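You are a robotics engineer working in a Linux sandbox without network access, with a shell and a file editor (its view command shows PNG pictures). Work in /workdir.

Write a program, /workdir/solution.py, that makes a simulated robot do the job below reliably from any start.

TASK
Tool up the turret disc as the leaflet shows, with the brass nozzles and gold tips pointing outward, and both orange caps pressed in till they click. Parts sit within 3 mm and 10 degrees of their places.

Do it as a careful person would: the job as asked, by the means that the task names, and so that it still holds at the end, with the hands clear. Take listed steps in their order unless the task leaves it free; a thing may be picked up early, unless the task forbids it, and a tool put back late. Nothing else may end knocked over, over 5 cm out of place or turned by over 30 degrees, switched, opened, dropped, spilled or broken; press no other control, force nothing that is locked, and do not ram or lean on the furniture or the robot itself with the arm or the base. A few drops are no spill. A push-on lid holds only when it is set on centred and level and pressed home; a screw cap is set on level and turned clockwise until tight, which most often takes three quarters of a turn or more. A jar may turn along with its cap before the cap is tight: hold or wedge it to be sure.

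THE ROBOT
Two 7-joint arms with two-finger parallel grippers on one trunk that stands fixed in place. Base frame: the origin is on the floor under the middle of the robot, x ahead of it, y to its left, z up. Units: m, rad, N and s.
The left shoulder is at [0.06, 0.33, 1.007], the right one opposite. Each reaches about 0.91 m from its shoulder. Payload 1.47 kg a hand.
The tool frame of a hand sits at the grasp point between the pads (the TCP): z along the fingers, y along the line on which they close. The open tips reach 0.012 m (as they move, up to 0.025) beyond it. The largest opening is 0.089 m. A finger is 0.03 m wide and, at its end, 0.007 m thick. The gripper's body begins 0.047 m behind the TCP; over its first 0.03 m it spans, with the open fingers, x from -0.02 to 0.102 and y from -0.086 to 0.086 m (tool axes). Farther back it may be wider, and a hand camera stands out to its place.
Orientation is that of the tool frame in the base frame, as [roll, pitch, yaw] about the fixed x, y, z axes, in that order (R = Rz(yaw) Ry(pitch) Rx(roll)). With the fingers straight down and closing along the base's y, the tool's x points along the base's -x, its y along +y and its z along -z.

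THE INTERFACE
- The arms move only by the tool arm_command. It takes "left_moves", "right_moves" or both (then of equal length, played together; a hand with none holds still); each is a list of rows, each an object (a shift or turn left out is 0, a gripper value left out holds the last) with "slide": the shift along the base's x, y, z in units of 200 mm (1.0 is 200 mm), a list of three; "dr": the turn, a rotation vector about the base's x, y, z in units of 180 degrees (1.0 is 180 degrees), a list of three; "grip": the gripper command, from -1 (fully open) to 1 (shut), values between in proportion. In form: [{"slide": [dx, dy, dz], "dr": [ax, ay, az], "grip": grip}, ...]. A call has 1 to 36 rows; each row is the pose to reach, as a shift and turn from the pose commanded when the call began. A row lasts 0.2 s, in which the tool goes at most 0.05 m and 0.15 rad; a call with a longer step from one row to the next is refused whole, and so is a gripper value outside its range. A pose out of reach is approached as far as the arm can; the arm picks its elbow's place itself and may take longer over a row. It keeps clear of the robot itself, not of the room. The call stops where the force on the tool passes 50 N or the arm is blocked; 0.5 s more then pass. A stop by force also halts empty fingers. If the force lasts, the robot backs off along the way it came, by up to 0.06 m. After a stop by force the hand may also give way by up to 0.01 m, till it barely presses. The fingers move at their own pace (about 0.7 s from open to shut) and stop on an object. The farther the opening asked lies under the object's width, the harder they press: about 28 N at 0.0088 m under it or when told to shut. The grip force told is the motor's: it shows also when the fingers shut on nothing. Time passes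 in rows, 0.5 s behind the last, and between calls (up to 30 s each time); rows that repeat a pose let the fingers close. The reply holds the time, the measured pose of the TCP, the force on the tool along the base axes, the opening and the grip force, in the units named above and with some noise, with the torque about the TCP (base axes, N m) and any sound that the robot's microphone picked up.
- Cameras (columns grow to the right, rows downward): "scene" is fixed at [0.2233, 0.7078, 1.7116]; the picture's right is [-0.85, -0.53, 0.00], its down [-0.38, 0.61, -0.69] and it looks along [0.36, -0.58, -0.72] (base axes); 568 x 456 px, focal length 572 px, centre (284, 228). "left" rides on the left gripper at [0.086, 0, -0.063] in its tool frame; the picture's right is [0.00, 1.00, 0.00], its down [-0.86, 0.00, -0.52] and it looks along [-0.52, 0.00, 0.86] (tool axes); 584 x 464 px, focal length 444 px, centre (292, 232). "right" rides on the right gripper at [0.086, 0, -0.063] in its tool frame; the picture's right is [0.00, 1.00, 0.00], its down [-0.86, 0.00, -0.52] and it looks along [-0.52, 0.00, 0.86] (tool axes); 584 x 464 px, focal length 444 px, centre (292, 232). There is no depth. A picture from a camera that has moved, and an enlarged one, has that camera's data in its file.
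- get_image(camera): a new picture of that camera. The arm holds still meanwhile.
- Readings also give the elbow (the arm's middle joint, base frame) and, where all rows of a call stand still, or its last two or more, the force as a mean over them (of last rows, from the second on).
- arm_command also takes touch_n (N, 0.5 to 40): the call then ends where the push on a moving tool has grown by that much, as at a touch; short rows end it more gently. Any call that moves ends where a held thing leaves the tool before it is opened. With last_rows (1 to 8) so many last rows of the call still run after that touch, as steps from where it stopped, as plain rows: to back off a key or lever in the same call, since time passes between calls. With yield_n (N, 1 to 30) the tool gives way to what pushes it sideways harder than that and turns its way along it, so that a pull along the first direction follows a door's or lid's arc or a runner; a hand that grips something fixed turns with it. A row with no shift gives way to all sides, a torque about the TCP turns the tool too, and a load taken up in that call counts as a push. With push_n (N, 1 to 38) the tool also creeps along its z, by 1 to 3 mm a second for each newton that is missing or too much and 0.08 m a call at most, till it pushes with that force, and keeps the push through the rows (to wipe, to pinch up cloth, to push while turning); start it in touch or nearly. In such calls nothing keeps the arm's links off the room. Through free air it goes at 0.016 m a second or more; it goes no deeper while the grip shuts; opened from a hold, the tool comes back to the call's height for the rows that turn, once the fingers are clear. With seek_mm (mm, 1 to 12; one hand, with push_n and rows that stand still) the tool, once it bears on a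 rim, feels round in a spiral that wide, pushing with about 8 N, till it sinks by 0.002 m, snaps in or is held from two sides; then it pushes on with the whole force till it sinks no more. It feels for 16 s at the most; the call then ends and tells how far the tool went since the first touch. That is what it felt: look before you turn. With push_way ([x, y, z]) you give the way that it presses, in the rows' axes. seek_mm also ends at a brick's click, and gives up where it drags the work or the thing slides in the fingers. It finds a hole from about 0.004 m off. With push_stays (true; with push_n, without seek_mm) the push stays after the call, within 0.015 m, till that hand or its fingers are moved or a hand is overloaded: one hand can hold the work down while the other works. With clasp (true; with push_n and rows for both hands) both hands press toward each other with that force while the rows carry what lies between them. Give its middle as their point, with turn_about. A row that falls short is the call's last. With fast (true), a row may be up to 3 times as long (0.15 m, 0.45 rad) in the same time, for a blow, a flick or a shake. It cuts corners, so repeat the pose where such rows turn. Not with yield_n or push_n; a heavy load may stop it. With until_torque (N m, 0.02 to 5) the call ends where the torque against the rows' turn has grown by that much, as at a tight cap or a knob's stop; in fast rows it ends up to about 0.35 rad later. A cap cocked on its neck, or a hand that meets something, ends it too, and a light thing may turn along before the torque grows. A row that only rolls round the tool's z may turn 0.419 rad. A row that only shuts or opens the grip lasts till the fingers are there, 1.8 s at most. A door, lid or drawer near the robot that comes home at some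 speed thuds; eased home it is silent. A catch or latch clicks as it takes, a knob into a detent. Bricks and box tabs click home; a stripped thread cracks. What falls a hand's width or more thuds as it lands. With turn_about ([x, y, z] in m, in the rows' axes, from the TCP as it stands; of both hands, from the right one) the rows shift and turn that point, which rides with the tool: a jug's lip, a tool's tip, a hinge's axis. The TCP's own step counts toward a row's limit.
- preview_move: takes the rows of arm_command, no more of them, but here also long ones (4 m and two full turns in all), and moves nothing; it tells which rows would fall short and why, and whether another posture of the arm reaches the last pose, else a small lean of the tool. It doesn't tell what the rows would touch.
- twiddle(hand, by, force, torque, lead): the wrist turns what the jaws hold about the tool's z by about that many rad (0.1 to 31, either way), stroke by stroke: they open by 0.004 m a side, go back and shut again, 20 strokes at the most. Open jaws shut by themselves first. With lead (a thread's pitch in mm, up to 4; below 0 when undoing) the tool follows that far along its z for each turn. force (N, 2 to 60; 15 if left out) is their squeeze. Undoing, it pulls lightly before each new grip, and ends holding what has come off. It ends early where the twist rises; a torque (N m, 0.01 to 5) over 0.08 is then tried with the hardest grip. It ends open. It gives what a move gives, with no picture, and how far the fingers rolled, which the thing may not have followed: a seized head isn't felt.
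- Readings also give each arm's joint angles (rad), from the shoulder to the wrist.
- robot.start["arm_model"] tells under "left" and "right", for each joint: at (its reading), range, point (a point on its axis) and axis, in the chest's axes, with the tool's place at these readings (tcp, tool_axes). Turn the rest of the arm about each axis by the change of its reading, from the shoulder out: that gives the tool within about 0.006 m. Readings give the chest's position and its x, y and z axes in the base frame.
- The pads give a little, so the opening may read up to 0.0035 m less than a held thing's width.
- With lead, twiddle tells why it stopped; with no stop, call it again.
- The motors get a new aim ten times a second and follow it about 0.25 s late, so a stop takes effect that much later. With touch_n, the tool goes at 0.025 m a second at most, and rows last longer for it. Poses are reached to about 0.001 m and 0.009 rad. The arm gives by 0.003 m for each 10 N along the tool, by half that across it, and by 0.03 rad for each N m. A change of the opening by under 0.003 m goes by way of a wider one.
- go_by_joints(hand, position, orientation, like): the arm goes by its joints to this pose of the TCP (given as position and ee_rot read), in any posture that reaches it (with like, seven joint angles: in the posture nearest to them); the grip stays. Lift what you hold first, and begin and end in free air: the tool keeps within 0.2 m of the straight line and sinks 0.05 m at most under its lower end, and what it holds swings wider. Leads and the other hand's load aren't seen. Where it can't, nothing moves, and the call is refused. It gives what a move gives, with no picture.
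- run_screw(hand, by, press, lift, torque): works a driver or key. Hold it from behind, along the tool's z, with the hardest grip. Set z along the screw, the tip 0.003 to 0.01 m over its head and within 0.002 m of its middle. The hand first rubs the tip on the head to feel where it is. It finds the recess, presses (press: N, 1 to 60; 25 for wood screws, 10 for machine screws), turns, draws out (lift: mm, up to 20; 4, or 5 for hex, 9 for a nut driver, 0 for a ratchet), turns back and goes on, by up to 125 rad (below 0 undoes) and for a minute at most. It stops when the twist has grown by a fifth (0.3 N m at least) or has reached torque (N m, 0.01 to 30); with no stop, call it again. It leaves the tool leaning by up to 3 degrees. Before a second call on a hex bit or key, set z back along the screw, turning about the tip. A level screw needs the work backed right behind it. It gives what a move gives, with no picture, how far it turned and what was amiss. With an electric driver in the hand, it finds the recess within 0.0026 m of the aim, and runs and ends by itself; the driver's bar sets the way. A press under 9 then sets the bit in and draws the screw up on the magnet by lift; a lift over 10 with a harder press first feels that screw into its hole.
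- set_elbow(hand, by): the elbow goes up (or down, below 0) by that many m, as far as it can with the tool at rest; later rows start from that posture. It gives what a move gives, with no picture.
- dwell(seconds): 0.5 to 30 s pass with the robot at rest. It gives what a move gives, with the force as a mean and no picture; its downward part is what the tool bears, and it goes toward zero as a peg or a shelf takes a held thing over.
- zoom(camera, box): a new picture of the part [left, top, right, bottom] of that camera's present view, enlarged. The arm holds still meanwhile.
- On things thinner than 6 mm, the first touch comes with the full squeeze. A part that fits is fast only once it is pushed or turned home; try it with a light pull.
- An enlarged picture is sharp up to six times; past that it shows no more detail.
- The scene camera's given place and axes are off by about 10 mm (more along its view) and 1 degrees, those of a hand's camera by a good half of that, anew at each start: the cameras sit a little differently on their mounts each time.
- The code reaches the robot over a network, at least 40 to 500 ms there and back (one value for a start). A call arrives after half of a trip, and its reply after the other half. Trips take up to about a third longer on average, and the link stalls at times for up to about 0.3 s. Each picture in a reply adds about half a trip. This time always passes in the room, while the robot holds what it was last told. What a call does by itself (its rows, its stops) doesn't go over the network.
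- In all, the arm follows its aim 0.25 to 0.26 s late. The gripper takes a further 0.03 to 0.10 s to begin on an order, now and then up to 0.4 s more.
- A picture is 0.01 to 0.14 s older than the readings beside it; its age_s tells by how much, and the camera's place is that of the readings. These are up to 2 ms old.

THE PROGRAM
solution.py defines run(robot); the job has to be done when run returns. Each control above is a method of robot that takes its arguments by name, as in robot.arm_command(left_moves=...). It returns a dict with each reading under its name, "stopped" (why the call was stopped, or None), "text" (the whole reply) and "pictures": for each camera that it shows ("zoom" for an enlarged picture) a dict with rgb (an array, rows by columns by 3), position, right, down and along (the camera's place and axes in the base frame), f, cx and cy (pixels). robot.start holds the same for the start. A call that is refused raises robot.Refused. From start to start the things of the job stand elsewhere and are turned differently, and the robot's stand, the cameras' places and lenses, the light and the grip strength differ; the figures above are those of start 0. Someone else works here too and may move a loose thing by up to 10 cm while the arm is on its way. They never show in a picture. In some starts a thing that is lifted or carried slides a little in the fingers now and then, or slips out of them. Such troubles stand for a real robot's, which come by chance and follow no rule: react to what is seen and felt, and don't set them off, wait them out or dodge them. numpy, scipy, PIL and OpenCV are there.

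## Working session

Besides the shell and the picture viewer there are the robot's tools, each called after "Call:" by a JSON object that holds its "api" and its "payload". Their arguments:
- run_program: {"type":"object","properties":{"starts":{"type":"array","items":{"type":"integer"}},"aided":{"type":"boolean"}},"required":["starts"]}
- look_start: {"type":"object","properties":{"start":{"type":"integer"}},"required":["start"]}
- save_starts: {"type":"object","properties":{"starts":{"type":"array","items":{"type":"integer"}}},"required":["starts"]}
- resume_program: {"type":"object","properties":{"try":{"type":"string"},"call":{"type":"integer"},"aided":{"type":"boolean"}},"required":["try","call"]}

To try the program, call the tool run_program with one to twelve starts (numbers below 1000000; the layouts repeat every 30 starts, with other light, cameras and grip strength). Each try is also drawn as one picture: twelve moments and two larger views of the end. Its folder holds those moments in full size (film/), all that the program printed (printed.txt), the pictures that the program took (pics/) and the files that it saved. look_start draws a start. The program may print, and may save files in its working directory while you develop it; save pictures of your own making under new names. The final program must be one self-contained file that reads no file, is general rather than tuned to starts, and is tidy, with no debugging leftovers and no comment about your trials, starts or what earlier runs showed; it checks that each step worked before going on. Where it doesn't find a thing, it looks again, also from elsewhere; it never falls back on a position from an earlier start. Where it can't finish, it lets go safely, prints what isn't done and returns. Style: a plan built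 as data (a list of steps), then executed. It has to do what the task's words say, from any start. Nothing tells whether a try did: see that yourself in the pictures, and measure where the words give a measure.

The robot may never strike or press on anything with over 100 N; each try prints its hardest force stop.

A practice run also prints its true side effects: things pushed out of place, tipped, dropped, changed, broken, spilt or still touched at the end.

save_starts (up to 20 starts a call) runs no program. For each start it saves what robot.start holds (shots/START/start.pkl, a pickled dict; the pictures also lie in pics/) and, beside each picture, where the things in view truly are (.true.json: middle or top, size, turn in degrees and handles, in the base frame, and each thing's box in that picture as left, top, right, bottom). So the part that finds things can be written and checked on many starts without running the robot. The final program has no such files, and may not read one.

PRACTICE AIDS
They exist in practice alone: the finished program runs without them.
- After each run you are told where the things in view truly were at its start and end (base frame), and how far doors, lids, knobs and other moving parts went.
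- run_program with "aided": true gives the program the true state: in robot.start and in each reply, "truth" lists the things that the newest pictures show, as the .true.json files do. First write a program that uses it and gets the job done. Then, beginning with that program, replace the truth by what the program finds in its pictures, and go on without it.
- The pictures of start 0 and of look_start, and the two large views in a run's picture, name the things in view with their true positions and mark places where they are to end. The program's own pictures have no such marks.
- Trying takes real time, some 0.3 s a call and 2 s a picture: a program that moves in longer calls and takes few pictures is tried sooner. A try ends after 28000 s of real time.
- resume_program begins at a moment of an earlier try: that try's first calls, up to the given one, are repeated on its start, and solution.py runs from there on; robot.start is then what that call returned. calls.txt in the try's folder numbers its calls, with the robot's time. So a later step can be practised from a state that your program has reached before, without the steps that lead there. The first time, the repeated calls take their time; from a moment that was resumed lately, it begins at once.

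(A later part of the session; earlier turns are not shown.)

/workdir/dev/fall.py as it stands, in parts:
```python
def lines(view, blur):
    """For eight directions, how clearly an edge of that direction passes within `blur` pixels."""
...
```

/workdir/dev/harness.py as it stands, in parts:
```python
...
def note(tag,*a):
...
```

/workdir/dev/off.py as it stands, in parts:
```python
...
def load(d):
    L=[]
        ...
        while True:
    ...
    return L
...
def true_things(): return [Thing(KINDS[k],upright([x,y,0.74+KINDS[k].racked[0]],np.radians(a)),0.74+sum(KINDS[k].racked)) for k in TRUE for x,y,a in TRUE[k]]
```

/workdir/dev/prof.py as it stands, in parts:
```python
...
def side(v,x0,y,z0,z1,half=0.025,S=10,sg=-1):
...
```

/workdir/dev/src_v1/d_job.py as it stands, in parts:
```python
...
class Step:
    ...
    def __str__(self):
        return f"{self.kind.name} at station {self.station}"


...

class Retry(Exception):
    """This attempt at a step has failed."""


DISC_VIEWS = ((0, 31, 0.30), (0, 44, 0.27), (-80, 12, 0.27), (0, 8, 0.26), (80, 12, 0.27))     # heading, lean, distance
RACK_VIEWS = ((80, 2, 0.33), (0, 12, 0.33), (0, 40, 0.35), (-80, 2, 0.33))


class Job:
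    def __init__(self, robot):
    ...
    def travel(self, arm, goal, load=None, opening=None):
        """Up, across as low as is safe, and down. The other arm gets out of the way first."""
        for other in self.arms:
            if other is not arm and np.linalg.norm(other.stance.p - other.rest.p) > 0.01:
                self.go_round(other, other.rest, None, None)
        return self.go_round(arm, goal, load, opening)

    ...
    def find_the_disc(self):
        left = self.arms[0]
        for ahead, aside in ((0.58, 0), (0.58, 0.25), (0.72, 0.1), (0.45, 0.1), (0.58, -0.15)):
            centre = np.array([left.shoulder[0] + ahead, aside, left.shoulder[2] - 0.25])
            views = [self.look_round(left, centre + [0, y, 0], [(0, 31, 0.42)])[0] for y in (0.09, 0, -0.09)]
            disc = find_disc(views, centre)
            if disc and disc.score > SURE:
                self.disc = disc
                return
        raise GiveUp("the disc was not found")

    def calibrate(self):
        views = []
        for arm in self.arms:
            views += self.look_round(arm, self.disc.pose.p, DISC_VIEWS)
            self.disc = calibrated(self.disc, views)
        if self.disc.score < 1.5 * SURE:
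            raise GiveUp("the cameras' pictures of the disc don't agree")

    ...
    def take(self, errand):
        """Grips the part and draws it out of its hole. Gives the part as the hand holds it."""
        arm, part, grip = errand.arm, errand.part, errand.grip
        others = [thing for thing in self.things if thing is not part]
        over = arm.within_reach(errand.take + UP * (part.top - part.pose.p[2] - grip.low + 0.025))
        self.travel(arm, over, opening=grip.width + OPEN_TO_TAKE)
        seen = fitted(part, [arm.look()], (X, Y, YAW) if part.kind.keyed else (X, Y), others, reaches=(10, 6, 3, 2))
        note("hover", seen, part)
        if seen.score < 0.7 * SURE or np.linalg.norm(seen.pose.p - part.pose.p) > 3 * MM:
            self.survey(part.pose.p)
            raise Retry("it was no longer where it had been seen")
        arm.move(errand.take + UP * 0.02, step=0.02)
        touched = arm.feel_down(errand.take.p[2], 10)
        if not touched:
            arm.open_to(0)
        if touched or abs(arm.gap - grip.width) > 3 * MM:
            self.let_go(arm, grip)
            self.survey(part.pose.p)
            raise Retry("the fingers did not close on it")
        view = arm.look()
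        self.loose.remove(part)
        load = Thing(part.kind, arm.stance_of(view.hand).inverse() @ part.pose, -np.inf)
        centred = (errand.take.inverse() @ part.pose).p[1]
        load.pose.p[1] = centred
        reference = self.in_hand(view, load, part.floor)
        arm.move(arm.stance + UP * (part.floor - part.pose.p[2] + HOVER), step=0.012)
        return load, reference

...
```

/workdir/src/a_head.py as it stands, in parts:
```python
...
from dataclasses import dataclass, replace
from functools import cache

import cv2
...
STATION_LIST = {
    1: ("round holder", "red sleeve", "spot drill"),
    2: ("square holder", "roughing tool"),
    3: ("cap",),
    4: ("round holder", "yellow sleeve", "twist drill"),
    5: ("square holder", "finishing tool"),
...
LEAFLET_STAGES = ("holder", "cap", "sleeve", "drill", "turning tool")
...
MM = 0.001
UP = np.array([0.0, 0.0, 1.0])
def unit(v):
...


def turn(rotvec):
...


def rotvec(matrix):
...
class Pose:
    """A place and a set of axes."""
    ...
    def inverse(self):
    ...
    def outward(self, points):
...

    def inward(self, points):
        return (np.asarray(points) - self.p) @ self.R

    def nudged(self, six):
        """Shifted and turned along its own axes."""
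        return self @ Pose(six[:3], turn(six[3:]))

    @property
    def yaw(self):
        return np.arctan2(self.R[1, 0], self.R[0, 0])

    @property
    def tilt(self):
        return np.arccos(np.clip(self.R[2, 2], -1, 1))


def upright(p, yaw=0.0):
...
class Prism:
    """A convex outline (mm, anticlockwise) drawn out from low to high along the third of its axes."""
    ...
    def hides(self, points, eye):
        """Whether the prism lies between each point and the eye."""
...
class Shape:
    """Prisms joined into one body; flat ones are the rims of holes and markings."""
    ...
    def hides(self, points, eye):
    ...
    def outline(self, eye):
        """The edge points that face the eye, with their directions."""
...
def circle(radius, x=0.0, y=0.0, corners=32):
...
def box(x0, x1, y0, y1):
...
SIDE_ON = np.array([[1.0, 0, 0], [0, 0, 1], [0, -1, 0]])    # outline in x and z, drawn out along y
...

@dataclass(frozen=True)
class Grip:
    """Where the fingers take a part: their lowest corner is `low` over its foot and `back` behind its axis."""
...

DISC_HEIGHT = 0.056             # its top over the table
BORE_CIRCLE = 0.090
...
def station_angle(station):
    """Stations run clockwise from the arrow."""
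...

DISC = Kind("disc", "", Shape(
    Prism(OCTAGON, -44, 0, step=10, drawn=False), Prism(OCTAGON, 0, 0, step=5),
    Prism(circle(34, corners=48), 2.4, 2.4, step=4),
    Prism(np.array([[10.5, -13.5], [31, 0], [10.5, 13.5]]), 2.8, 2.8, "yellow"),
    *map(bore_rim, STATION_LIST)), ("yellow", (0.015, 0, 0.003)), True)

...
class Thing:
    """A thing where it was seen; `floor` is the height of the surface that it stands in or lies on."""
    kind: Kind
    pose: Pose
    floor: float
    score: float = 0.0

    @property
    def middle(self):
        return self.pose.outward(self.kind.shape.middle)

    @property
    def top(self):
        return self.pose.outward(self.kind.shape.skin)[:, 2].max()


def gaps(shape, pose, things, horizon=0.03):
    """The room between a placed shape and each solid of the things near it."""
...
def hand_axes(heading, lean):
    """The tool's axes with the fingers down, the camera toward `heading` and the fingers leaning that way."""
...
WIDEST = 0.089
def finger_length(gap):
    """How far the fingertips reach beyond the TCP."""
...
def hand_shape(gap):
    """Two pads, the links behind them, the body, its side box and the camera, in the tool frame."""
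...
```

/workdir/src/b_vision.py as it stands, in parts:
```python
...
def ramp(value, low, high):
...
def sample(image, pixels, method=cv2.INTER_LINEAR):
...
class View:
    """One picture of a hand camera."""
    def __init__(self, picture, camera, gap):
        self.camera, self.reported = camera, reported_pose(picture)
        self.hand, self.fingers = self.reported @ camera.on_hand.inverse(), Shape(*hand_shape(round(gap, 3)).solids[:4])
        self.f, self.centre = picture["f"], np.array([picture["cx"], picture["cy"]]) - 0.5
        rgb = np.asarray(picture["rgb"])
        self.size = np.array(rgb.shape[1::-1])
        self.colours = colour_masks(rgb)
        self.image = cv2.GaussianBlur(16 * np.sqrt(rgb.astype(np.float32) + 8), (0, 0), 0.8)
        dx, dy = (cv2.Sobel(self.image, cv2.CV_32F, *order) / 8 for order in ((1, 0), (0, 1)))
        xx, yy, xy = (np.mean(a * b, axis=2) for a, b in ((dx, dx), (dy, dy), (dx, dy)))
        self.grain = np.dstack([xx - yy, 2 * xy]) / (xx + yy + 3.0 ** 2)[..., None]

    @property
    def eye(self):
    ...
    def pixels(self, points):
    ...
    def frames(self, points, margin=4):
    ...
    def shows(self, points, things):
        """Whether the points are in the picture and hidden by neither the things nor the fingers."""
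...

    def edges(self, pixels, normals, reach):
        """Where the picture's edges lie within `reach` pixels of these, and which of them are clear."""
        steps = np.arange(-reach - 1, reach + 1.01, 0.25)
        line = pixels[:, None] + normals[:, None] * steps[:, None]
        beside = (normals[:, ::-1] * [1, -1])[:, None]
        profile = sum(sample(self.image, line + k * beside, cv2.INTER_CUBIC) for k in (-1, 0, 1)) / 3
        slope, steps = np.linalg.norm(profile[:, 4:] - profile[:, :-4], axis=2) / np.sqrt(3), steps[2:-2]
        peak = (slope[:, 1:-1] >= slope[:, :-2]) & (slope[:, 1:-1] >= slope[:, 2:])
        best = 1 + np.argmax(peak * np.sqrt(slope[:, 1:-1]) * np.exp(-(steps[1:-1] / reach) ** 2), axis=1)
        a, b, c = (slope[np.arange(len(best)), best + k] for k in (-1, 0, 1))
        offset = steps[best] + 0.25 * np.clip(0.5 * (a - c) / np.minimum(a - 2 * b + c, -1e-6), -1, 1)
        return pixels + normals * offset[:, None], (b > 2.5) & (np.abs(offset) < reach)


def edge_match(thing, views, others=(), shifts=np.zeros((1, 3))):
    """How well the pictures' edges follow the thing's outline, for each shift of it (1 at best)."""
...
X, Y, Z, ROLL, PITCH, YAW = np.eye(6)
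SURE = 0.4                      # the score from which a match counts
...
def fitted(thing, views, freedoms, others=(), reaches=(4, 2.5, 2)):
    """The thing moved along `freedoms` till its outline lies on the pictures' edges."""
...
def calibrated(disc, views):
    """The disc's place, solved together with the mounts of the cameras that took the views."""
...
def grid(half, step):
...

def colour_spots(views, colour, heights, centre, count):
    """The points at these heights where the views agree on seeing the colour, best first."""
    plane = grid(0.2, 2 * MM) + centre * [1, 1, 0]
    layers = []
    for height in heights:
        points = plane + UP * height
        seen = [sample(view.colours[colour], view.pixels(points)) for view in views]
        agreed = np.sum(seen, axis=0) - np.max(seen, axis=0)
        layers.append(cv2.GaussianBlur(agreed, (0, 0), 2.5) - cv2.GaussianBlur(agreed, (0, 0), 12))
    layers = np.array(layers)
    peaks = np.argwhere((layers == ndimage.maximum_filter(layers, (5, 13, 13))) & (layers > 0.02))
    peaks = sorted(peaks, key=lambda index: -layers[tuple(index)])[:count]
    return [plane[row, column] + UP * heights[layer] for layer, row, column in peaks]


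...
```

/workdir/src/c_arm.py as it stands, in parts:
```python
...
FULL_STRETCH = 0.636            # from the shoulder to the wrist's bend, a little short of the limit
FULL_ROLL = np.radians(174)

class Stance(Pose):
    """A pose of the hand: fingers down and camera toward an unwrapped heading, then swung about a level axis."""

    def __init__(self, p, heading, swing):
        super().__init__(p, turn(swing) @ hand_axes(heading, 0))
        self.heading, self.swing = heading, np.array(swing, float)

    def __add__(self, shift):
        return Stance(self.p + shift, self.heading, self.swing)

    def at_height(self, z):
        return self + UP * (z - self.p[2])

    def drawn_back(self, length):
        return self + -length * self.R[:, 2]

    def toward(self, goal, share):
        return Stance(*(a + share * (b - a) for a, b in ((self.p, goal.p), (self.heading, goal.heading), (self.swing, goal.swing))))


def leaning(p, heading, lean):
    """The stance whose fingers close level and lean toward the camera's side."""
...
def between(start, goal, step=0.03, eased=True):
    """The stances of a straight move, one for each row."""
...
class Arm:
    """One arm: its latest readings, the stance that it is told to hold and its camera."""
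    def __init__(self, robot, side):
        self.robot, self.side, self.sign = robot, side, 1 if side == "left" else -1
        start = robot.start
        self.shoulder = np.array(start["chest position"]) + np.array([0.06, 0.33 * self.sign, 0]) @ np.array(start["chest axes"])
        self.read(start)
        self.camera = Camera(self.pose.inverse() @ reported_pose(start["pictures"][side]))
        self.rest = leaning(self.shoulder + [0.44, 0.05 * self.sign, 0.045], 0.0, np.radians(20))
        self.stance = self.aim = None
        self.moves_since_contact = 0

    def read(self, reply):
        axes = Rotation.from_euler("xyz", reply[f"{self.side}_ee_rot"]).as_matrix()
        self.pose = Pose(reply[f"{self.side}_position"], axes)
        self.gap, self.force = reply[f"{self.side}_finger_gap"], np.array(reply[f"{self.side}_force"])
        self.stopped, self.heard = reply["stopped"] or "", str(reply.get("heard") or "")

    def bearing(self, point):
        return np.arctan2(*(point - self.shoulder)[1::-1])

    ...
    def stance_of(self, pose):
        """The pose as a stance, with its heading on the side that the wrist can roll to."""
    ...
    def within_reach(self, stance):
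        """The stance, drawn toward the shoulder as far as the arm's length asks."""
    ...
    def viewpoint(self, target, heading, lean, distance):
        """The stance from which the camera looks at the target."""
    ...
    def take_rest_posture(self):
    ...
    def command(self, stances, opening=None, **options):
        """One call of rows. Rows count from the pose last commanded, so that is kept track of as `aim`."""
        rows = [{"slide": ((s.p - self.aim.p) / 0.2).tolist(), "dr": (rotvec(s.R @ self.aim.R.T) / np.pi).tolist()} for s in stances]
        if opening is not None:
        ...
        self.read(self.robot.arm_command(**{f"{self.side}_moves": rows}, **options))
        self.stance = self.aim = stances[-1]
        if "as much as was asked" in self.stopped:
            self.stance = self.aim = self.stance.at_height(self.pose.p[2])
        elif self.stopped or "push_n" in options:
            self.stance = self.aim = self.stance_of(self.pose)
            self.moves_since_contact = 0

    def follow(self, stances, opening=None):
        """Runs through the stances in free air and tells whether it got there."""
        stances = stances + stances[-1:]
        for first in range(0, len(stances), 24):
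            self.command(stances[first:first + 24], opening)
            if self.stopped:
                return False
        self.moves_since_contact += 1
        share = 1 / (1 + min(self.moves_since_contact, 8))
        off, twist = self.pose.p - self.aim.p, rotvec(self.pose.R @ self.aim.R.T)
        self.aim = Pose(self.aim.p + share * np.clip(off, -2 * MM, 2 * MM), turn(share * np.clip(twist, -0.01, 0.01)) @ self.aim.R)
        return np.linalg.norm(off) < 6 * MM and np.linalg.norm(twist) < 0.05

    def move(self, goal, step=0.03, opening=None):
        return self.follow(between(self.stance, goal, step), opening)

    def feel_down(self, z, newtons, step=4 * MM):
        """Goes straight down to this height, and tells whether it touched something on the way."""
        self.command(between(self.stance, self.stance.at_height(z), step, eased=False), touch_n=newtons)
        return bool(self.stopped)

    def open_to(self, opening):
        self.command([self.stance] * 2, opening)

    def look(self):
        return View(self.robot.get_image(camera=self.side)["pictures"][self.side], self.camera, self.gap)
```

```bash
cd /workdir && mkdir -p dev/src_v2 && cp src/*.py dev/src_v2/ && python - <<'EOF'
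s=open('src/a_head.py').read()
a=s.index("@dataclass(frozen=True)\nclass Grip:"); b=s.index("DISC_HEIGHT = ")
s=s[:a]+'''ALL_ROUND = tuple(np.radians(np.arange(0, 360, 10)))
ALONG, ACROSS = (0.0, np.pi), (np.pi / 2, -np.pi / 2)


@dataclass(frozen=True, eq=False)
class Kind:
    """A kind of thing. Headings are those of the hand against the thing's x; pinches and zones are in mm."""
    name: str
    shape: Shape
    stage: str = None           # of the leaflet
    colour: str = None          # by which it is spotted
    keyed: bool = True          # whether its turn about its axis matters
    pinches: tuple = ()         # for seating it: the fingers' lowest corner over the foot and behind the axis, headings
    zones: tuple = ()           # where else the pads can take it: from, to, headings
    racked: tuple = (0, 0)      # in its rack: foot over the table, length hidden
    seated: tuple = (0, 0)      # at its station: foot over the disc, length hidden

    @cached_property
    def mark(self):
        """The middle and the size of the patch by which it is spotted."""
        points = np.vstack([prism.points for prism in self.shape.prisms if prism.colour == self.colour])
        return (points.min(axis=0) + points.max(axis=0)) / 2, np.ptp(points, axis=0).max()


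def holder(name, body, hole, nozzle, pinches, sides):
    shape = Shape(Prism(circle(9.5), 0, 32), Prism(body, 32, 66), Prism(hole, 66, 66),
                  Prism(circle(3.1, nozzle, corners=16), 66, 73, "yellow"))
    zones = ((0, 31, ALL_ROUND), *((33, 66, headings) for headings in sides))
    return Kind(name, shape, "holder", "yellow", True, pinches, zones, (0.008, 0.032), (-0.032, 0.032))


def cap():
    shape = Shape(Prism(circle(8), 0, 12, "orange"), Prism(circle(15.7), 12, 15.5, "orange"), Prism(circle(10.8), 15, 28, "orange"))
    zones = ((0, 11, ALL_ROUND), (12, 16, ALL_ROUND), (16, 28, ALL_ROUND))
    return Kind("cap", shape, "cap", "orange", False, ((17.2, 8, ALL_ROUND),), zones, (0.008, 0.012), (-0.012, 0.012))


def sleeve(colour, bore):
    shape = Shape(Prism(circle(10.8), 0, 22), Prism(circle(14), 22, 36, colour), Prism(circle(bore), 36, 36))
    zones = ((0, 21, ALL_ROUND), (22, 36, ALL_ROUND))
    return Kind(f"{colour} sleeve", shape, "sleeve", colour, False, ((23.8, 8, ALL_ROUND),), zones, (0.010, 0.022), (0.012, 0.022))


def drill(name, colour, radius, length, low):
    shape = Shape(Prism(circle(radius - 0.2), 0, 46), Prism(circle(radius), 46, 54, colour),
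                  Prism(circle(radius - 0.2), 54, length, drawn=False))
    zones = ((0, length - 8, ALL_ROUND),)
    return Kind(name, shape, "drill", colour, False, ((low, 8, ALL_ROUND),), zones, (0.008, 0.024), (0.008, 0.040))


def turning_tool(name, colour, insert):
    head = [[-8, 63], [8, 63], [17, 74.5], [13.5, 81], [-2, 81], [-8, 75]]
    shape = Shape(Prism(box(-8, 8, -8, 8), 0, 64, colour), Prism(np.array(head), -8, 8, colour, SIDE_ON),
                  Prism(np.array(insert), -8.5, 8.5, "yellow", SIDE_ON))
    pinches, zones = ((54, 1, (np.pi,)), (42, 22, (0.0,))), ((0, 75, ALONG), (0, 60, ACROSS))
    return Kind(name, shape, "turning tool", "yellow", True, pinches, zones, (0.008, 0.024), (0.008, 0.026))


KINDS = {kind.name: kind for kind in (
    holder("round holder", circle(21.8, corners=48), circle(12), 18, ((40, 10, ALL_ROUND),), (ALL_ROUND,)),
    holder("square holder", box(-20, 24, -20, 20), box(-9, 9, -9, 9), 19.5,
           ((40, 8, (0.0,)), (40, 12, (np.pi,)), (40, 10, ACROSS)), (ALONG, ACROSS)),
    cap(), sleeve("red", 7.3), sleeve("yellow", 8.3), sleeve("green", 9.3),
    drill("spot drill", "red", 6, 75, 45), drill("twist drill", "yellow", 7, 105, 56), drill("reamer", "green", 8, 90, 50),
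    turning_tool("roughing tool", "dark", [[8, 71], [20, 72.5], [21, 84.5], [9, 83]]),
    turning_tool("finishing tool", "silver", [[2, 66], [14.5, 72], [21, 84.5], [9, 78.5]]),
    turning_tool("chamfering tool", "blue", [[9, 72.5], [21, 72.5], [21, 84.5], [9, 84.5]]),
)}


def slab(name, length, width, height, step=8):
    return Kind(name, Shape(Prism(box(-length / 2, length / 2, -width / 2, width / 2), min(height, 0), max(height, 0), step=step)))


TABLE = slab("table", 2000, 3000, -50, step=1000)
BASE_PLATE = slab("base plate", 270, 270, 12)
RACKS = {slab("holder tray", 170, 240, 40): ("holder",), slab("cap tray", 50, 140, 20): ("cap",),
         slab("tool block", 255, 225, 32): ("sleeve", "drill", "turning tool")}

'''+s[b:]
s=s.replace('DISC = Kind("disc", "", Shape(','DISC = Kind("disc", Shape(').replace('''STATION_LIST)), ("yellow", (0.015, 0, 0.003)), True)''','''STATION_LIST)), colour="yellow")''')
s=s.replace("from functools import cache\n","from functools import cache, cached_property\nfrom itertools import product\n")
s=s.replace("    floor: float\n    score","    floor: float = -np.inf\n    score")
s=s.replace('''    @property
    def top(self):
        return self.pose.outward(self.kind.shape.skin)[:, 2].max()
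''','''    @property
    def skin(self):
        return self.pose.outward(self.kind.shape.skin)

    def distance(self, points):
        return self.kind.shape.distance(self.pose.inward(points))
''')
open('src/a_head.py','w').write(s)

s=open('src/b_vision.py').read()
s=s.replace('''        self.grain = np.dstack([xx - yy, 2 * xy]) / (xx + yy + 3.0 ** 2)[..., None]
''','''        self.grain = np.dstack([xx - yy, 2 * xy]) / (xx + yy + 3.0 ** 2)[..., None]
        self.line_maps = {}
''')
s=s.replace('''    def edges(self, pixels, normals, reach):''','''    def lines(self, blur):
        """For eight directions, how clearly an edge of that direction passes within `blur` pixels."""
        if blur not in self.line_maps:
            angles = np.arange(8) * np.pi / 4
            maps = np.maximum(self.grain @ np.float32([np.cos(angles), np.sin(angles)]), 0) ** 2
            if blur:
                widened = cv2.dilate(maps, cv2.getStructuringElement(cv2.MORPH_ELLIPSE, (2 * blur + 1,) * 2))
                maps = (widened + np.minimum(cv2.GaussianBlur(maps, (0, 0), 0.8 * blur) * (1 + blur / 2), 1)) / 2
            self.line_maps[blur] = (maps - 0.6 * maps.mean(axis=2, keepdims=True)).astype(np.float16)
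        return self.line_maps[blur]

    def unexplained(self, colour, known):
        """The colour's mask without the known things' patches of that colour."""
        mask = self.colours[colour].copy()
        for thing in known:
            for prism in (p for p in thing.kind.shape.prisms if p.colour == colour):
                corners = thing.pose.outward(prism.skin)
                if self.frames(corners).any():
                    patch = cv2.convexHull(np.rint(self.pixels(corners)).astype(np.int32))
                    cv2.polylines(cv2.fillConvexPoly(mask, patch, 0), [patch], True, 0, 5)
        return mask

    def edges(self, pixels, normals, reach):''')
a=s.index("def colour_spots(")
s=s[:a]+'''def colour_spots(kind, views, heights, centre, count, known=()):
    """The points at these heights where the views agree on seeing the kind's colour, best first."""
    plane = grid(0.22, 2 * MM) + centre * [1, 1, 0]
    masks = [view.unexplained(kind.colour, known) for view in views]
    size = np.clip(kind.mark[1] / (6 * MM), 1.5, 4)
    layers = []
    for height in heights:
        seen = [sample(mask, view.pixels(plane + UP * height)) for view, mask in zip(views, masks)]
        agreed = np.sum(seen, axis=0) - np.max(seen, axis=0)
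        layers.append(cv2.GaussianBlur(agreed, (0, 0), size) - cv2.GaussianBlur(agreed, (0, 0), 4 + 2 * size))
    layers = np.array(layers)
    peaks = np.argwhere((layers == ndimage.maximum_filter(layers, (7, 11, 11))) & (layers > 0.02))
    layer, row, column = peaks[np.argsort(-layers[tuple(peaks.T)])].T
    spots = plane[row, column] + np.outer(np.asarray(heights)[layer], UP)
    return spots[np.sum([view.shows(spots, known) for view in views], axis=0) >= 2][:count]


def standing_at(kind, pivot, spot, foot, floor, views, yaws, shifts, others=()):
    """The best match for a thing of this kind that stands with its point `pivot` near the spot."""
    matches = []
    for yaw in yaws:
        pose = upright([*spot[:2], foot], yaw)
        thing = Thing(kind, pose + pose.R @ pivot * [-1, -1, 0], floor)
        scores = edge_match(thing, views, others, shifts.reshape(-1, 3))
        matches.append(replace(thing, pose=thing.pose + shifts.reshape(-1, 3)[scores.argmax()], score=scores.max()))
    return best_of(matches)


def best_of(matches):
    return max(matches, key=lambda thing: thing.score, default=None)


def find_disc(views, centre):
    """The disc, found by its yellow arrow at whatever height."""
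    guesses = [standing_at(DISC, DISC.mark[0], spot, spot[2], spot[2] - 0.01, views[:2], np.radians(range(0, 360, 5)), grid(8 * MM, 2 * MM))
               for spot in colour_spots(DISC, views, centre[2] + np.arange(-0.2, 0.2, 0.008), centre, 6)]
    return best_of(fitted(guess, views, (X, Y, Z, YAW), reaches=(10, 6, 4)) for guess in guesses)


def find_slab(kind, views, centre, table, others):
    guess = standing_at(kind, np.zeros(3), centre, table, table, views, np.radians(range(0, 180, 3)), grid(24 * MM, 2 * MM), others)
    return fitted(guess, views, (X, Y, YAW), others)


def find_racked(views, centre, table):
    """The parts that stand in racks; each spot goes to the kind that matches it best."""
    matches = []
    for kind in KINDS.values():
        foot, pivot = table + kind.racked[0], kind.mark[0]
        yaws, shifts = (np.radians(range(0, 360, 15)), grid(6 * MM, 2 * MM)) if kind.keyed else ([0], grid(12 * MM, 2 * MM))
        for spot in colour_spots(kind, views, [foot + pivot[2]], centre, 14):
            guess = standing_at(kind, pivot, spot, foot, foot + kind.racked[1], views, yaws, shifts)
            if guess.score > SURE / 2 and sum(view.frames(spot) for view in views) >= len(views) - 1:
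                matches.append(fitted(guess, views, (X, Y, YAW) if kind.keyed else (X, Y)))
    found = []
    for match in sorted(matches, key=lambda thing: -thing.score):
        if match.score > SURE and all(np.linalg.norm((match.middle - other.middle)[:2]) > 0.025 for other in found):
            found.append(match)
    return found


# ------------------------------------------------------------------ seeing a part in any pose

def likeness(shape, places, axes, views, blur, thin):
    """A quick score for many poses of a shape at once, from every `thin`th edge point, heedless of what hides what."""
    points, ways, first, second, sharp = (getattr(shape, name)[::thin] for name in ("points", "ways", "first", "second", "sharp"))
    sums = {}

    def add(name, which, values, weights):
        sums[name] = sums.get(name, 0) + np.array([np.bincount(which, w, len(places)) for w in (values * weights, weights)])

    def project(view, turns, origins, local):
        seen = np.einsum("kij,kj->ki", turns, local) + origins
        column, row = np.clip(np.rint(seen[:, :2] / seen[:, 2:] * view.f + view.centre), 0, view.size - 1).astype(int).T
        return seen, row, column

    for view in views:
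        turns, origins = view.eye.R.T @ axes, view.eye.inward(places)
        eyes = -np.einsum("nji,nj->ni", turns, origins)
        a, b = (eyes @ normals.T > np.sum(normals * points, axis=1) for normals in (first, second))
        which, shown = np.nonzero((a ^ b) | (sharp & a & b))
        seen, row, column = project(view, turns[which], origins[which], points[shown])
        way = np.einsum("kij,kj->ki", turns[which], ways[shown])
        way = way[:, :2] - seen[:, :2] * way[:, 2:] / seen[:, 2:]
        direction = np.rint(np.arctan2(-way[:, 0], way[:, 1]) * 8 / np.pi).astype(int) % 8
        add("edge", which, view.lines(blur)[row, column, direction], np.linalg.norm(way, axis=1))
        for prism in (p for p in shape.prisms if p.colour):
            some = slice(None, None, max(1, len(prism.spots) // 40))
            which, shown = np.nonzero(unit(eyes) @ prism.spot_normals[some].T > 0.25)
            _, row, column = project(view, turns[which], origins[which], prism.spots[some][shown])
            add(prism.colour, which, view.colours[prism.colour][row, column], np.ones(len(which)))
    edge, *tints = (total / np.maximum(weight, 1) for total, weight in sums.values())
    return edge * (0.4 + 0.6 * np.mean(tints, axis=0))


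RANDOM = np.random.default_rng(0)
# poses kept, offspring of each, their scatter in degrees and in mm, blur, thinning
GENERATIONS = ((60, 30, 14, 4, 4, 3), (24, 40, 8, 2.5, 3, 3), (12, 60, 5, 1.5, 1, 2), (6, 80, 3, 1, 0, 2), (4, 80, 1.5, 0.5, 0, 2))


def bred(kind, views, pivot, spots, axes):
    """The best poses that come of scattering the best of these again and again; the part's `pivot` is at the spots."""
    score = likeness(kind.shape, spots - axes @ pivot, axes, views, 6, 4)
    for keep, brood, degrees, mm, blur, thin in GENERATIONS:
        parents = np.repeat(np.argsort(-score)[:keep], brood)
        shift, twist = RANDOM.normal(size=(2, len(parents), 3)) * RANDOM.uniform(0.2, 1, (len(parents), 1))
        shift[::brood] = twist[::brood] = 0
        spots, axes = spots[parents] + shift * mm * MM, axes[parents] @ turn(twist * np.radians(degrees) * [0.7, 0.7, 2])
        score = likeness(kind.shape, spots - axes @ pivot, axes, views, blur, thin).reshape(-1, brood)
        best = np.arange(len(score)) * brood + score.argmax(axis=1)
        spots, axes, score = spots[best], axes[best], score.max(axis=1)
    return [Pose(spot - R @ pivot, R) for spot, R in zip(spots, axes)]


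def spins(count):
    return turn(np.outer(RANDOM.uniform(-np.pi, np.pi, count), UP))


def guesses_by_colour(kind, views, spots):
    count = 3000 if kind.keyed else 1000
    for spot in spots:
        yield from bred(kind, views, kind.mark[0], RANDOM.normal(spot, 2 * MM, (count, 3)), Rotation.random(count, RANDOM).as_matrix())


def guesses_for_holder(kind, views, centre, known):
    """A holder may lie on its nozzle, so it is also looked for wherever the surfaces look like steel."""
    for corner in grid(0.1, 0.2).reshape(-1, 3):
        spots = grid(0.1, 2 * MM).reshape(-1, 3) + (centre + corner) * [1, 1, 0]
        for thing in known:
            under = thing.kind.shape.hides(thing.pose.inward(spots), thing.pose.inward(centre + 100 * UP))
            spots[under, 2] = thing.skin[:, 2].max()
        spots += UP * 0.021
        spots = spots[sum(view.shows(spots, known) * sample(view.colours["steel"], view.pixels(spots)) for view in views) > 1.5]
        if len(spots):
            tilts, quarters = np.radians(RANDOM.choice([90, 90, 105, 170], 8000)), RANDOM.integers(4, size=8000) * np.pi / 2
            axes = spins(8000) @ turn(np.outer(tilts, [0, 1, 0])) @ turn(np.outer(quarters, UP))
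            yield from bred(kind, views, UP * 0.049, RANDOM.choice(spots, 8000), axes)


def guesses_like(thing, views):
    """The thing as it is, spun about its axis, slid along it and turned end for end."""
    yield thing.pose
    for flip, pivot in product((0, np.pi), (thing.kind.shape.middle * UP, thing.kind.mark[0] * UP)):
        axes = thing.pose.R @ turn([flip, 0, 0]) @ spins(600) @ turn(RANDOM.normal(0, 0.1, (600, 3)))
        spots = thing.pose.outward(RANDOM.normal(pivot, [2 * MM, 2 * MM, 6 * MM], (600, 3)))
        yield from bred(thing.kind, views, pivot, spots, axes)[:2]


def judged(kind, pose, views, known):
    """The guess fitted; it scores only if enough of it is seen, it rests on something and it enters nothing but a hole."""
    thing = fitted(Thing(kind, pose), views, np.eye(6), known, reaches=(3, 2))
    seen = sum(len(view.outline(thing, known)[0]) for view in views)
    whole = sum(len(kind.shape.outline(thing.pose.inward(view.eye.p))[0]) for view in views)
    room = np.min([other.distance(thing.skin) for other in known], axis=0)
    lowest = thing.skin[:, 2] < thing.skin[:, 2].min() + 0.04
    in_hole = lowest & (np.abs(kind.shape.skin[:, 2] - kind.mark[0][2]) > 5 * MM) & (abs(thing.pose.R[2, 2]) > 0.35)
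    possible = room.min() < 5 * MM and room[~in_hole].min() > -5 * MM
    return replace(thing, score=thing.score * ramp(seen / whole, 0, 0.4) * possible)


def find_stray(kind, views, centre, table, known, hunch=None):
    """The best match for a part that is none of the known things, however it lies."""
    guesses = [*guesses_by_colour(kind, views, colour_spots(kind, views, table + np.arange(0.004, 0.17, 0.005), centre, 10, known))]
    if hunch:
        guesses += guesses_like(hunch, views)
    elif kind.stage == "holder":
        guesses += guesses_for_holder(kind, views, centre, known)
    matches = sorted((judged(kind, pose, views, known) for pose in guesses), key=lambda thing: -thing.score)
    return best_of(judged(kind, pose, views, known) for match in matches[:2] for pose in guesses_like(match, views))


def find_held(part, hand, gap, views):
    """The part, which was last known to be here, as it sits between this hand's pads now."""
    kind, closing, pads = part.kind, hand.R[:, 1], hand.outward(UP * 0.015)
    pivot = part.pose.inward(pads) * UP
    axes = turn(np.outer(RANDOM.normal(0, 0.4, 4000), closing)) @ part.pose.R @ spins(4000)
    spots = part.pose.outward(pivot) + RANDOM.normal(0, [6 * MM, 0, 6 * MM], (4000, 3)) @ hand.R.T + axes[:, :, 2] * RANDOM.normal(0, 8 * MM, (4000, 1))
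    fingers = [Thing(Kind("hand", Shape(*hand_shape(round(gap, 3)).solids[:5])), hand)]
    matches = []
    for pose in [part.pose] + [pose for half in (slice(2000), slice(2000, None)) for pose in bred(kind, views, pivot, spots[half], axes[half])]:
        level = turn(np.cross(closing, pose.R[:, 2]) * (closing @ pose.R[:, 2])) @ pose.R
        pose = Pose(pose.outward(pivot) - level @ pivot, level)
        freedoms = [X, Y, Z, np.r_[0, 0, 0, closing @ level]] + [YAW] * kind.keyed
        match = fitted(Thing(kind, pose), views, freedoms, fingers, reaches=(8, 5, 3, 2))
        off_centre = (match.pose.p - part.pose.p) @ closing
        if abs(off_centre) < 5 * MM:
            matches.append(replace(match, pose=match.pose + -off_centre * closing))
    return best_of(matches)
'''
open('src/b_vision.py','w').write(s)

s=open('src/c_arm.py').read()
s=s.replace('''        self.stance = self.aim = None
        self.moves_since_contact = 0
''','''        self.stance = self.aim = None
        self.moves_since_contact = 0
''')
s=s.replace('''        self.read(start)
''','''        self.heard_click = False
        self.read(start)
''')
s=s.replace('''        self.gap, self.force = reply[f"{self.side}_finger_gap"], np.array(reply[f"{self.side}_force"])
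        self.stopped, self.heard = reply["stopped"] or "", str(reply.get("heard") or "")
''','''        self.gap, self.stopped = reply[f"{self.side}_finger_gap"], reply["stopped"] or ""
        self.heard_click |= "snap" in str(reply.get("heard"))
''')
a=s.index("        self.stance = self.aim = stances[-1]\n")
s=s[:a]+'''        self.stance = self.aim = stances[-1]
        off, twist = self.pose.p - self.aim.p, rotvec(self.pose.R @ self.aim.R.T)
        if self.stopped or "push_n" in options or np.linalg.norm(off) > 0.01 or np.linalg.norm(twist) > 0.08:
            self.stance = self.aim = self.stance_of(self.pose)
            self.moves_since_contact = 0
        return self.stance is stances[-1]

    def follow(self, stances, opening=None):
        """Runs through the stances in free air."""
        stances = stances + stances[-1:]
        for first in range(0, len(stances), 24):
            if not self.command(stances[first:first + 24], opening):
                raise Retry(f"the {self.side} arm did not get there ({self.stopped or 'out of reach'})")
        self.moves_since_contact += 1
        share = 1 / (1 + min(self.moves_since_contact, 8))
        off, twist = self.pose.p - self.aim.p, rotvec(self.pose.R @ self.aim.R.T)
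        self.aim = Pose(self.aim.p + share * np.clip(off, -2 * MM, 2 * MM), turn(share * np.clip(twist, -0.01, 0.01)) @ self.aim.R)

    def move(self, goal, step=0.02):
        self.follow([self.within_reach(stance) for stance in between(self.stance, goal, step)], None)

    def feel(self, goal, newtons, step=4 * MM):
        """Goes straight to the goal, or till the push on the hand has grown by so much."""
        way, settled = unit(goal.p - self.stance.p), self.moves_since_contact
        self.command(between(self.stance, goal, step, eased=False), touch_n=newtons)
        if "as much as was asked" in self.stopped:
            self.stance = self.aim = goal + way * ((self.pose.p - goal.p) @ way)
            self.moves_since_contact = settled

    def open_to(self, opening):
        self.command([self.stance] * 2, opening)

    def look(self):
        return View(self.robot.get_image(camera=self.side)["pictures"][self.side], self.camera, self.gap)
'''
s=s.replace('''class Stance(Pose):''','''class Retry(Exception):
    """What was just tried has failed."""


class GiveUp(Exception):
    """The job can't go on."""


class Stance(Pose):''')
s=s.replace('''    def bearing(self, point):''','''    def facing(self, p, swing, heading):
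        """The stance whose fingers are swung toward the other arm."""
        return Stance(p, heading, [-self.sign * swing, 0, 0])

    def bearing(self, point):''')
open('src/c_arm.py','w').write(s)
EOF
cat > src/d_plan.py <<'EOF'


# ------------------------------------------------------------------ planning

@dataclass(frozen=True)
class Step:
    kind: Kind
    station: int

    def __str__(self):
        return f"{self.kind.name} at station {self.station}"


def make_plan():
    return [Step(KINDS[name], station) for stage in LEAFLET_STAGES
            for station, names in STATION_LIST.items() for name in names if KINDS[name].stage == stage]


OPENINGS = {0.022: 0.0, 0.012: 0.3, 0.006: 0.8}     # over a part's width to take it, and what each costs
OPEN_TO_LEAVE = 0.012
HOVER = 0.022                                       # of a part's foot over the rim of its hole
PAD = 0.015                                         # half a pad's width
STEEPEST = np.radians(42)                           # of the fingers against the plumb line, near the table


@dataclass(frozen=True, eq=False)
class Grip:
    """The hand's pose in a part's frame, the width between the pads and how poor a grip it is."""
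    pose: Pose
    width: float
    cost: float
    lean: float


def span(kind, low, high, heading):
    """The width of this stretch of a part along the line on which the hand closes, and where its middle is."""
    points = np.vstack([solid.points for solid in kind.shape.solids])
    across = points[(points[:, 2] >= low * MM) & (points[:, 2] <= high * MM)] @ [-np.sin(heading), np.cos(heading), 0]
    return np.ptp(across), (across.max() + across.min()) / 2


@cache
def seating_grips(kind):
    """The grips from above, which leave the foot free to go into its hole."""
    grips = []
    for low, back, headings in kind.pinches:
        for heading, lean in product(headings, np.radians([10, 15, 20, 25])):
            width, aside = span(kind, low, np.inf, heading)
            pose = upright([0, 0, 0], heading) @ Pose([-back * MM, aside, low * MM], hand_axes(0, lean)) @ Pose([PAD, 0, -finger_length(width)])
            grips.append(Grip(pose, width, 20 * (lean - np.radians(15)) ** 2, lean))
    return grips


@cache
def spare_grips(kind):
    """The grips from any side. Those that leave no room for the other hand's seating grip cost more."""
    grips, free_from = [], min(low for low, _, _ in kind.pinches) * MM
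    for low, high, headings in kind.zones:
        spans = [span(kind, low, high, heading) for heading in headings]
        width, aside = spans[0]
        axis = np.outer(np.arange(low, high) + 0.5, UP) * MM
        skin = upright([0, 0, 0], headings[0]).inward(kind.shape.skin)
        wider = skin[np.abs(skin[:, 1] - aside) > width / 2 + MM]
        heights = np.arange(low - 12, high + 13, 3 if high - low < 40 else 8) * MM
        for lean, past, height in product(np.radians(range(-165, 181, 15)), (0.0045, 0.0065, 0.010, 0.015), heights):
            tips = Pose([np.copysign(1, lean) * (past - PAD * abs(np.cos(lean))), 0, height], hand_axes(0, lean))
            on_pad, off_pad = (np.minimum(PAD - np.abs(x), -z) for x, _, z in (tips.inward(axis).T, tips.inward(wider).T))
            purchase, margin = np.clip(on_pad, 0, 5 * MM).sum() / MM, -off_pad.max(initial=-1)
            if purchase > 12 and margin > MM:
                blocks = tips.outward([[x, 0, z] for x in (-PAD, PAD) for z in (0, -0.025)])[:, 2].max() > free_from - 3 * MM
                cost = 1.5 * ramp(purchase, 80, 10) + 0.6 * ramp(margin, 3 * MM, MM) + 1.5 * blocks
                hand = tips @ Pose([0, 0, -finger_length(width)])
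                grips += [Grip(upright([0, 0, 0], heading) @ (hand + [0, across, 0]), size, cost, lean)
                          for heading, (size, across) in zip(headings, spans)]
    return grips


def cheapest(options, extra):
    """Of (cost, option) pairs the one that is cheapest with its `extra` cost, which is worked out only where it can matter."""
    least, best = np.inf, None
    for cost, option in sorted(options, key=lambda pair: pair[0]):
        if cost >= least:
            break
        total = cost + extra(option, least - cost)
        if total < least:
            least, best = total, option
    return least, best


def strain(arm, stance, rise=0.0):
    """What it costs the arm to work in this stance and to rise from it; infinite where it can't."""
    stretch, roll = max(arm.stretch(stance), arm.stretch(stance + UP * rise)), abs(arm.roll(stance))
    return np.inf if stretch > FULL_STRETCH or roll > FULL_ROLL else ramp(stretch, 0.58, FULL_STRETCH) + 3 * (roll / np.pi) ** 2


def crowding(pose, gap, things):
    """What it costs to have the hand so near these things; infinite where it would touch one."""
    room = gaps(hand_shape(round(gap, 3)), pose, things)
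    return np.inf if room.min() < 0.5 * MM else np.sum(ramp(room, 0.012, 0) ** 2)


def steepness(pose):
    return np.arccos(np.clip(-pose.R[2, 2], -1, 1))


def seating(arm, held, width, place, things):
    """The cost and the stance of the best way to have the part, so held, at its place."""
    hands = [place.pose @ upright([0, 0, 0], yaw) @ held.inverse() for yaw in ([0] if place.kind.keyed else ALL_ROUND)]
    stances = [arm.stance_of(hand) for hand in hands if steepness(hand) < STEEPEST]
    return cheapest([(strain(arm, stance, place.floor - place.pose.p[2] + HOVER), stance) for stance in stances],
                    lambda stance, _: crowding(stance, width + OPEN_TO_LEAVE, things))


@dataclass(eq=False)
class Errand:
    """One way for an arm to take a part from among the things `around`."""
    arm: Arm
    part: Thing
    grip: Grip
    around: list
    spare: float = None         # how much wider than the part the fingers come

    @cached_property
    def stance(self):
        return self.arm.stance_of(self.part.pose @ self.grip.pose)


def best_errand(options, place, things, failed):
    """The least awkward of (cost, errand) pairs, or None. With a place, the part has to be seated there by the same grip."""
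    seatings = {}

    def extra(errand, budget):
        arm, part, grip, stance = errand.arm, errand.part, errand.grip, errand.stance
        cost = strain(arm, stance, part.kind.racked[1] + 0.008)
        cost += 2 * sum(np.linalg.norm(stance.p - old.p) < 0.02 and np.linalg.norm(stance.R - old.R) < 0.4 for old in failed)
        if place and cost < budget:
            key = arm, grip if part.kind.keyed else grip.lean
            if key not in seatings:
                seatings[key] = seating(arm, grip.pose.inverse(), grip.width, place, things)[0]
            cost += seatings[key]
        if cost >= budget or np.isinf(crowding(stance, grip.width, errand.around) + crowding(stance, grip.width + 6 * MM, [part])):
            return np.inf
        crowded, errand.spare = cheapest([(price, spare) for spare, price in OPENINGS.items()],
                                         lambda spare, _: crowding(stance, grip.width + spare, errand.around))
        return cost + crowded

    return cheapest(options, extra)[1]


def pick_ups(arms, part, grips, things):
    """The errands that take the part where it is."""
    around = [thing for thing in things if thing is not part]
    fingers = np.array([grip.pose.R[:, 2] for grip in grips]) @ part.pose.R.T
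    leans = np.arccos(np.clip(-fingers[:, 2], -1, 1))
    return [(grip.cost + ramp(lean, np.radians(15), STEEPEST) ** 2, Errand(arm, part, grip, around))
            for grip, lean in zip(grips, leans) if lean < STEEPEST for arm in arms]


def hand_overs(giver, load, taker, grips, meeting):
    """The errands that take the part out of the giver's hand; the two hands lean toward each other alike."""
    hands = [Kind("hand", hand_shape(round(giver.gap + more, 3))) for more in (0, OPEN_TO_LEAVE)]
    options = []
    for grip in grips:
        taking = load.pose.R @ grip.pose.R[:, 2]
        swing = np.arccos(np.clip(taking[2], -1, 1)) / 2
        if np.radians(35) < swing < np.radians(85):
            down, over = unit(UP + taking), unit(taking - UP) * giver.sign
            hand = Pose(meeting, np.array([np.cross(down, over), over, -down]))
            heading = abs(giver.stance_of(hand).heading)
            if heading < np.radians(135):
                part = Thing(load.kind, hand @ load.pose)
                cost = grip.cost + (swing - np.radians(52)) ** 2 / 0.3 + (heading / np.pi) ** 2
                options.append((cost, Errand(taker, part, grip, [Thing(kind, hand) for kind in hands])))
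    return options
EOF
git mv 2>/dev/null; mv src/d_job.py dev/old_job.py
cat > src/e_job.py <<'EOF'


# ------------------------------------------------------------------ the work

DISC_VIEWS = ((0, 31, 0.30), (0, 44, 0.27), (-80, 12, 0.27), (0, 8, 0.26), (80, 12, 0.27))     # heading, lean, distance
WIDE_VIEWS = ((80, 2, 0.33), (0, 12, 0.33), (0, 40, 0.35), (-80, 2, 0.33))
CLOSE_VIEWS = ((-100, 2, 0.25), (-30, 25, 0.25), (30, 5, 0.24), (100, 5, 0.25))
HELD_VIEWS = ((40, -60), (40, 60), (75, 0))                                                    # swing, heading


@dataclass
class Hold:
    """The part in a hand: `load` has its pose in the tool frame, which holds good while `known`."""
    arm: Arm
    load: Thing
    gap: float
    known: bool
    doubts: int = 0


class Job:
    def __init__(self, robot):
        self.robot = robot
        self.arms = [Arm(robot, "left"), Arm(robot, "right")]
        self.disc = None
        self.fixtures = {}
        self.loose = []
        self.mounted = {}
        self.hold = None
        self.last_seen = None       # where the part in work was before it went missing
        self.failed = []            # the stances in which taking a part has failed

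    @property
    def things(self):
        return [self.disc, *self.fixtures.values(), *self.loose, *self.mounted.values()]

    @property
    def table(self):
        return self.disc.pose.p[2] - DISC_HEIGHT

    @property
    def meeting(self):
        """Where the hands meet: between the shoulders, clear of everything on the table."""
        return (self.arms[0].shoulder + self.arms[1].shoulder) * [0.5, 0.5, 0] + [0.56, 0, self.table + 0.32]

    def other(self, arm):
        return self.arms[arm is self.arms[0]]

    def place_of(self, step):
        foot, hidden = step.kind.seated
        pose = self.disc.pose @ upright([0, 0, foot], station_angle(step.station)) @ Pose([BORE_CIRCLE, 0, 0])
        return Thing(step.kind, pose, pose.p[2] + hidden)

    # -- getting about

    def room(self, arm, stance, opening):
        """The least room that the hand and its load have, over the disc's level and from the things."""
        if not self.disc:
            return np.inf
        bodies = [(hand_shape(round(max(arm.gap, opening or 0), 3)), stance)]
        if self.hold and self.hold.arm is arm:
            bodies.append((self.hold.load.kind.shape, stance @ self.hold.load.pose))
        over_disc = min(pose.outward(shape.skin)[:, 2].min() for shape, pose in bodies) - self.disc.pose.p[2]
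        return min(over_disc, *(gaps(shape, pose, self.things, 0.05).min() for shape, pose in bodies))

    def go_round(self, arm, goal, opening=None):
        """Up, across as low as is safe, and down."""
        start, clearance = arm.stance, 0.045 if self.hold and not self.hold.known else 0.016
        for height in max(start.p[2], goal.p[2]) + np.arange(0, 0.25, 0.01):
            first, last = (arm.within_reach(stance.at_height(height)) for stance in (start, goal))
            across = [arm.within_reach(stance) for stance in between(first, last)]
            if all(self.room(arm, stance, opening) > clearance for stance in across):
                break
        up, down = ([arm.within_reach(s) for s in between(a, b, 0.02)] if abs(a.p[2] - b.p[2]) > MM else []
                    for a, b in ((start, start.at_height(height)), (goal.at_height(height), goal)))
        arm.follow(up + across + down, opening)

    def rest(self, arm):
        if np.linalg.norm(arm.stance.p - arm.rest.p) > 0.01:
            self.go_round(arm, arm.rest)
            arm.take_rest_posture()

    def travel(self, arm, goal, opening=None):
        self.rest(self.other(arm))
        self.go_round(arm, goal, opening)

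    def look_round(self, target, viewpoints, arm=None):
        arm = arm or min(self.arms, key=lambda arm: np.linalg.norm(arm.shoulder - target))
        views = []
        for heading, lean, distance in viewpoints:
            stance = arm.viewpoint(target, arm.bearing(target) + np.radians(heading) * arm.sign, np.radians(lean), distance)
            while self.room(arm, stance, WIDEST) < 0.03:
                stance = arm.within_reach(stance + UP * 0.01)
            self.travel(arm, stance, WIDEST)
            views.append(arm.look())
        return views

    # -- finding things

    def find_the_disc(self):
        left = self.arms[0]
        for ahead, aside in ((0.58, 0), (0.58, 0.25), (0.72, 0.1), (0.45, 0.1), (0.58, -0.15)):
            centre = np.array([left.shoulder[0] + ahead, aside, left.shoulder[2] - 0.25])
            disc = find_disc([self.look_round(centre + [0, y, 0], [(0, 31, 0.42)], left)[0] for y in (0.09, 0, -0.09)], centre)
            if disc and disc.score > SURE:
                self.disc = disc
                return
        raise GiveUp("the disc was not found")

    def calibrate(self):
        views = []
        for arm in self.arms:
            views += self.look_round(self.disc.pose.p, DISC_VIEWS, arm)
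            self.disc = calibrated(self.disc, views)
        if self.disc.score < 1.5 * SURE:
            raise Retry("the cameras' pictures of the disc don't agree")
        self.fixtures[TABLE] = Thing(TABLE, upright(self.disc.pose.p - UP * DISC_HEIGHT))
        self.note_slab(BASE_PLATE, views[:len(DISC_VIEWS)], self.disc.pose.p, [self.disc])

    def note_slab(self, kind, views, centre, others):
        found = find_slab(kind, views, centre, self.table, others)
        note("slab", found)
        if found.score > 0.75 * SURE:
            self.fixtures[kind] = found

    def note_racked(self, views, centre):
        """Renews what is known of the racks in these views and of the parts in them."""
        found = [thing for thing in find_racked(views, centre, self.table)
                 if self.disc.distance(thing.middle * [1, 1, 0] + UP * self.disc.pose.p[2]) > 0.01]
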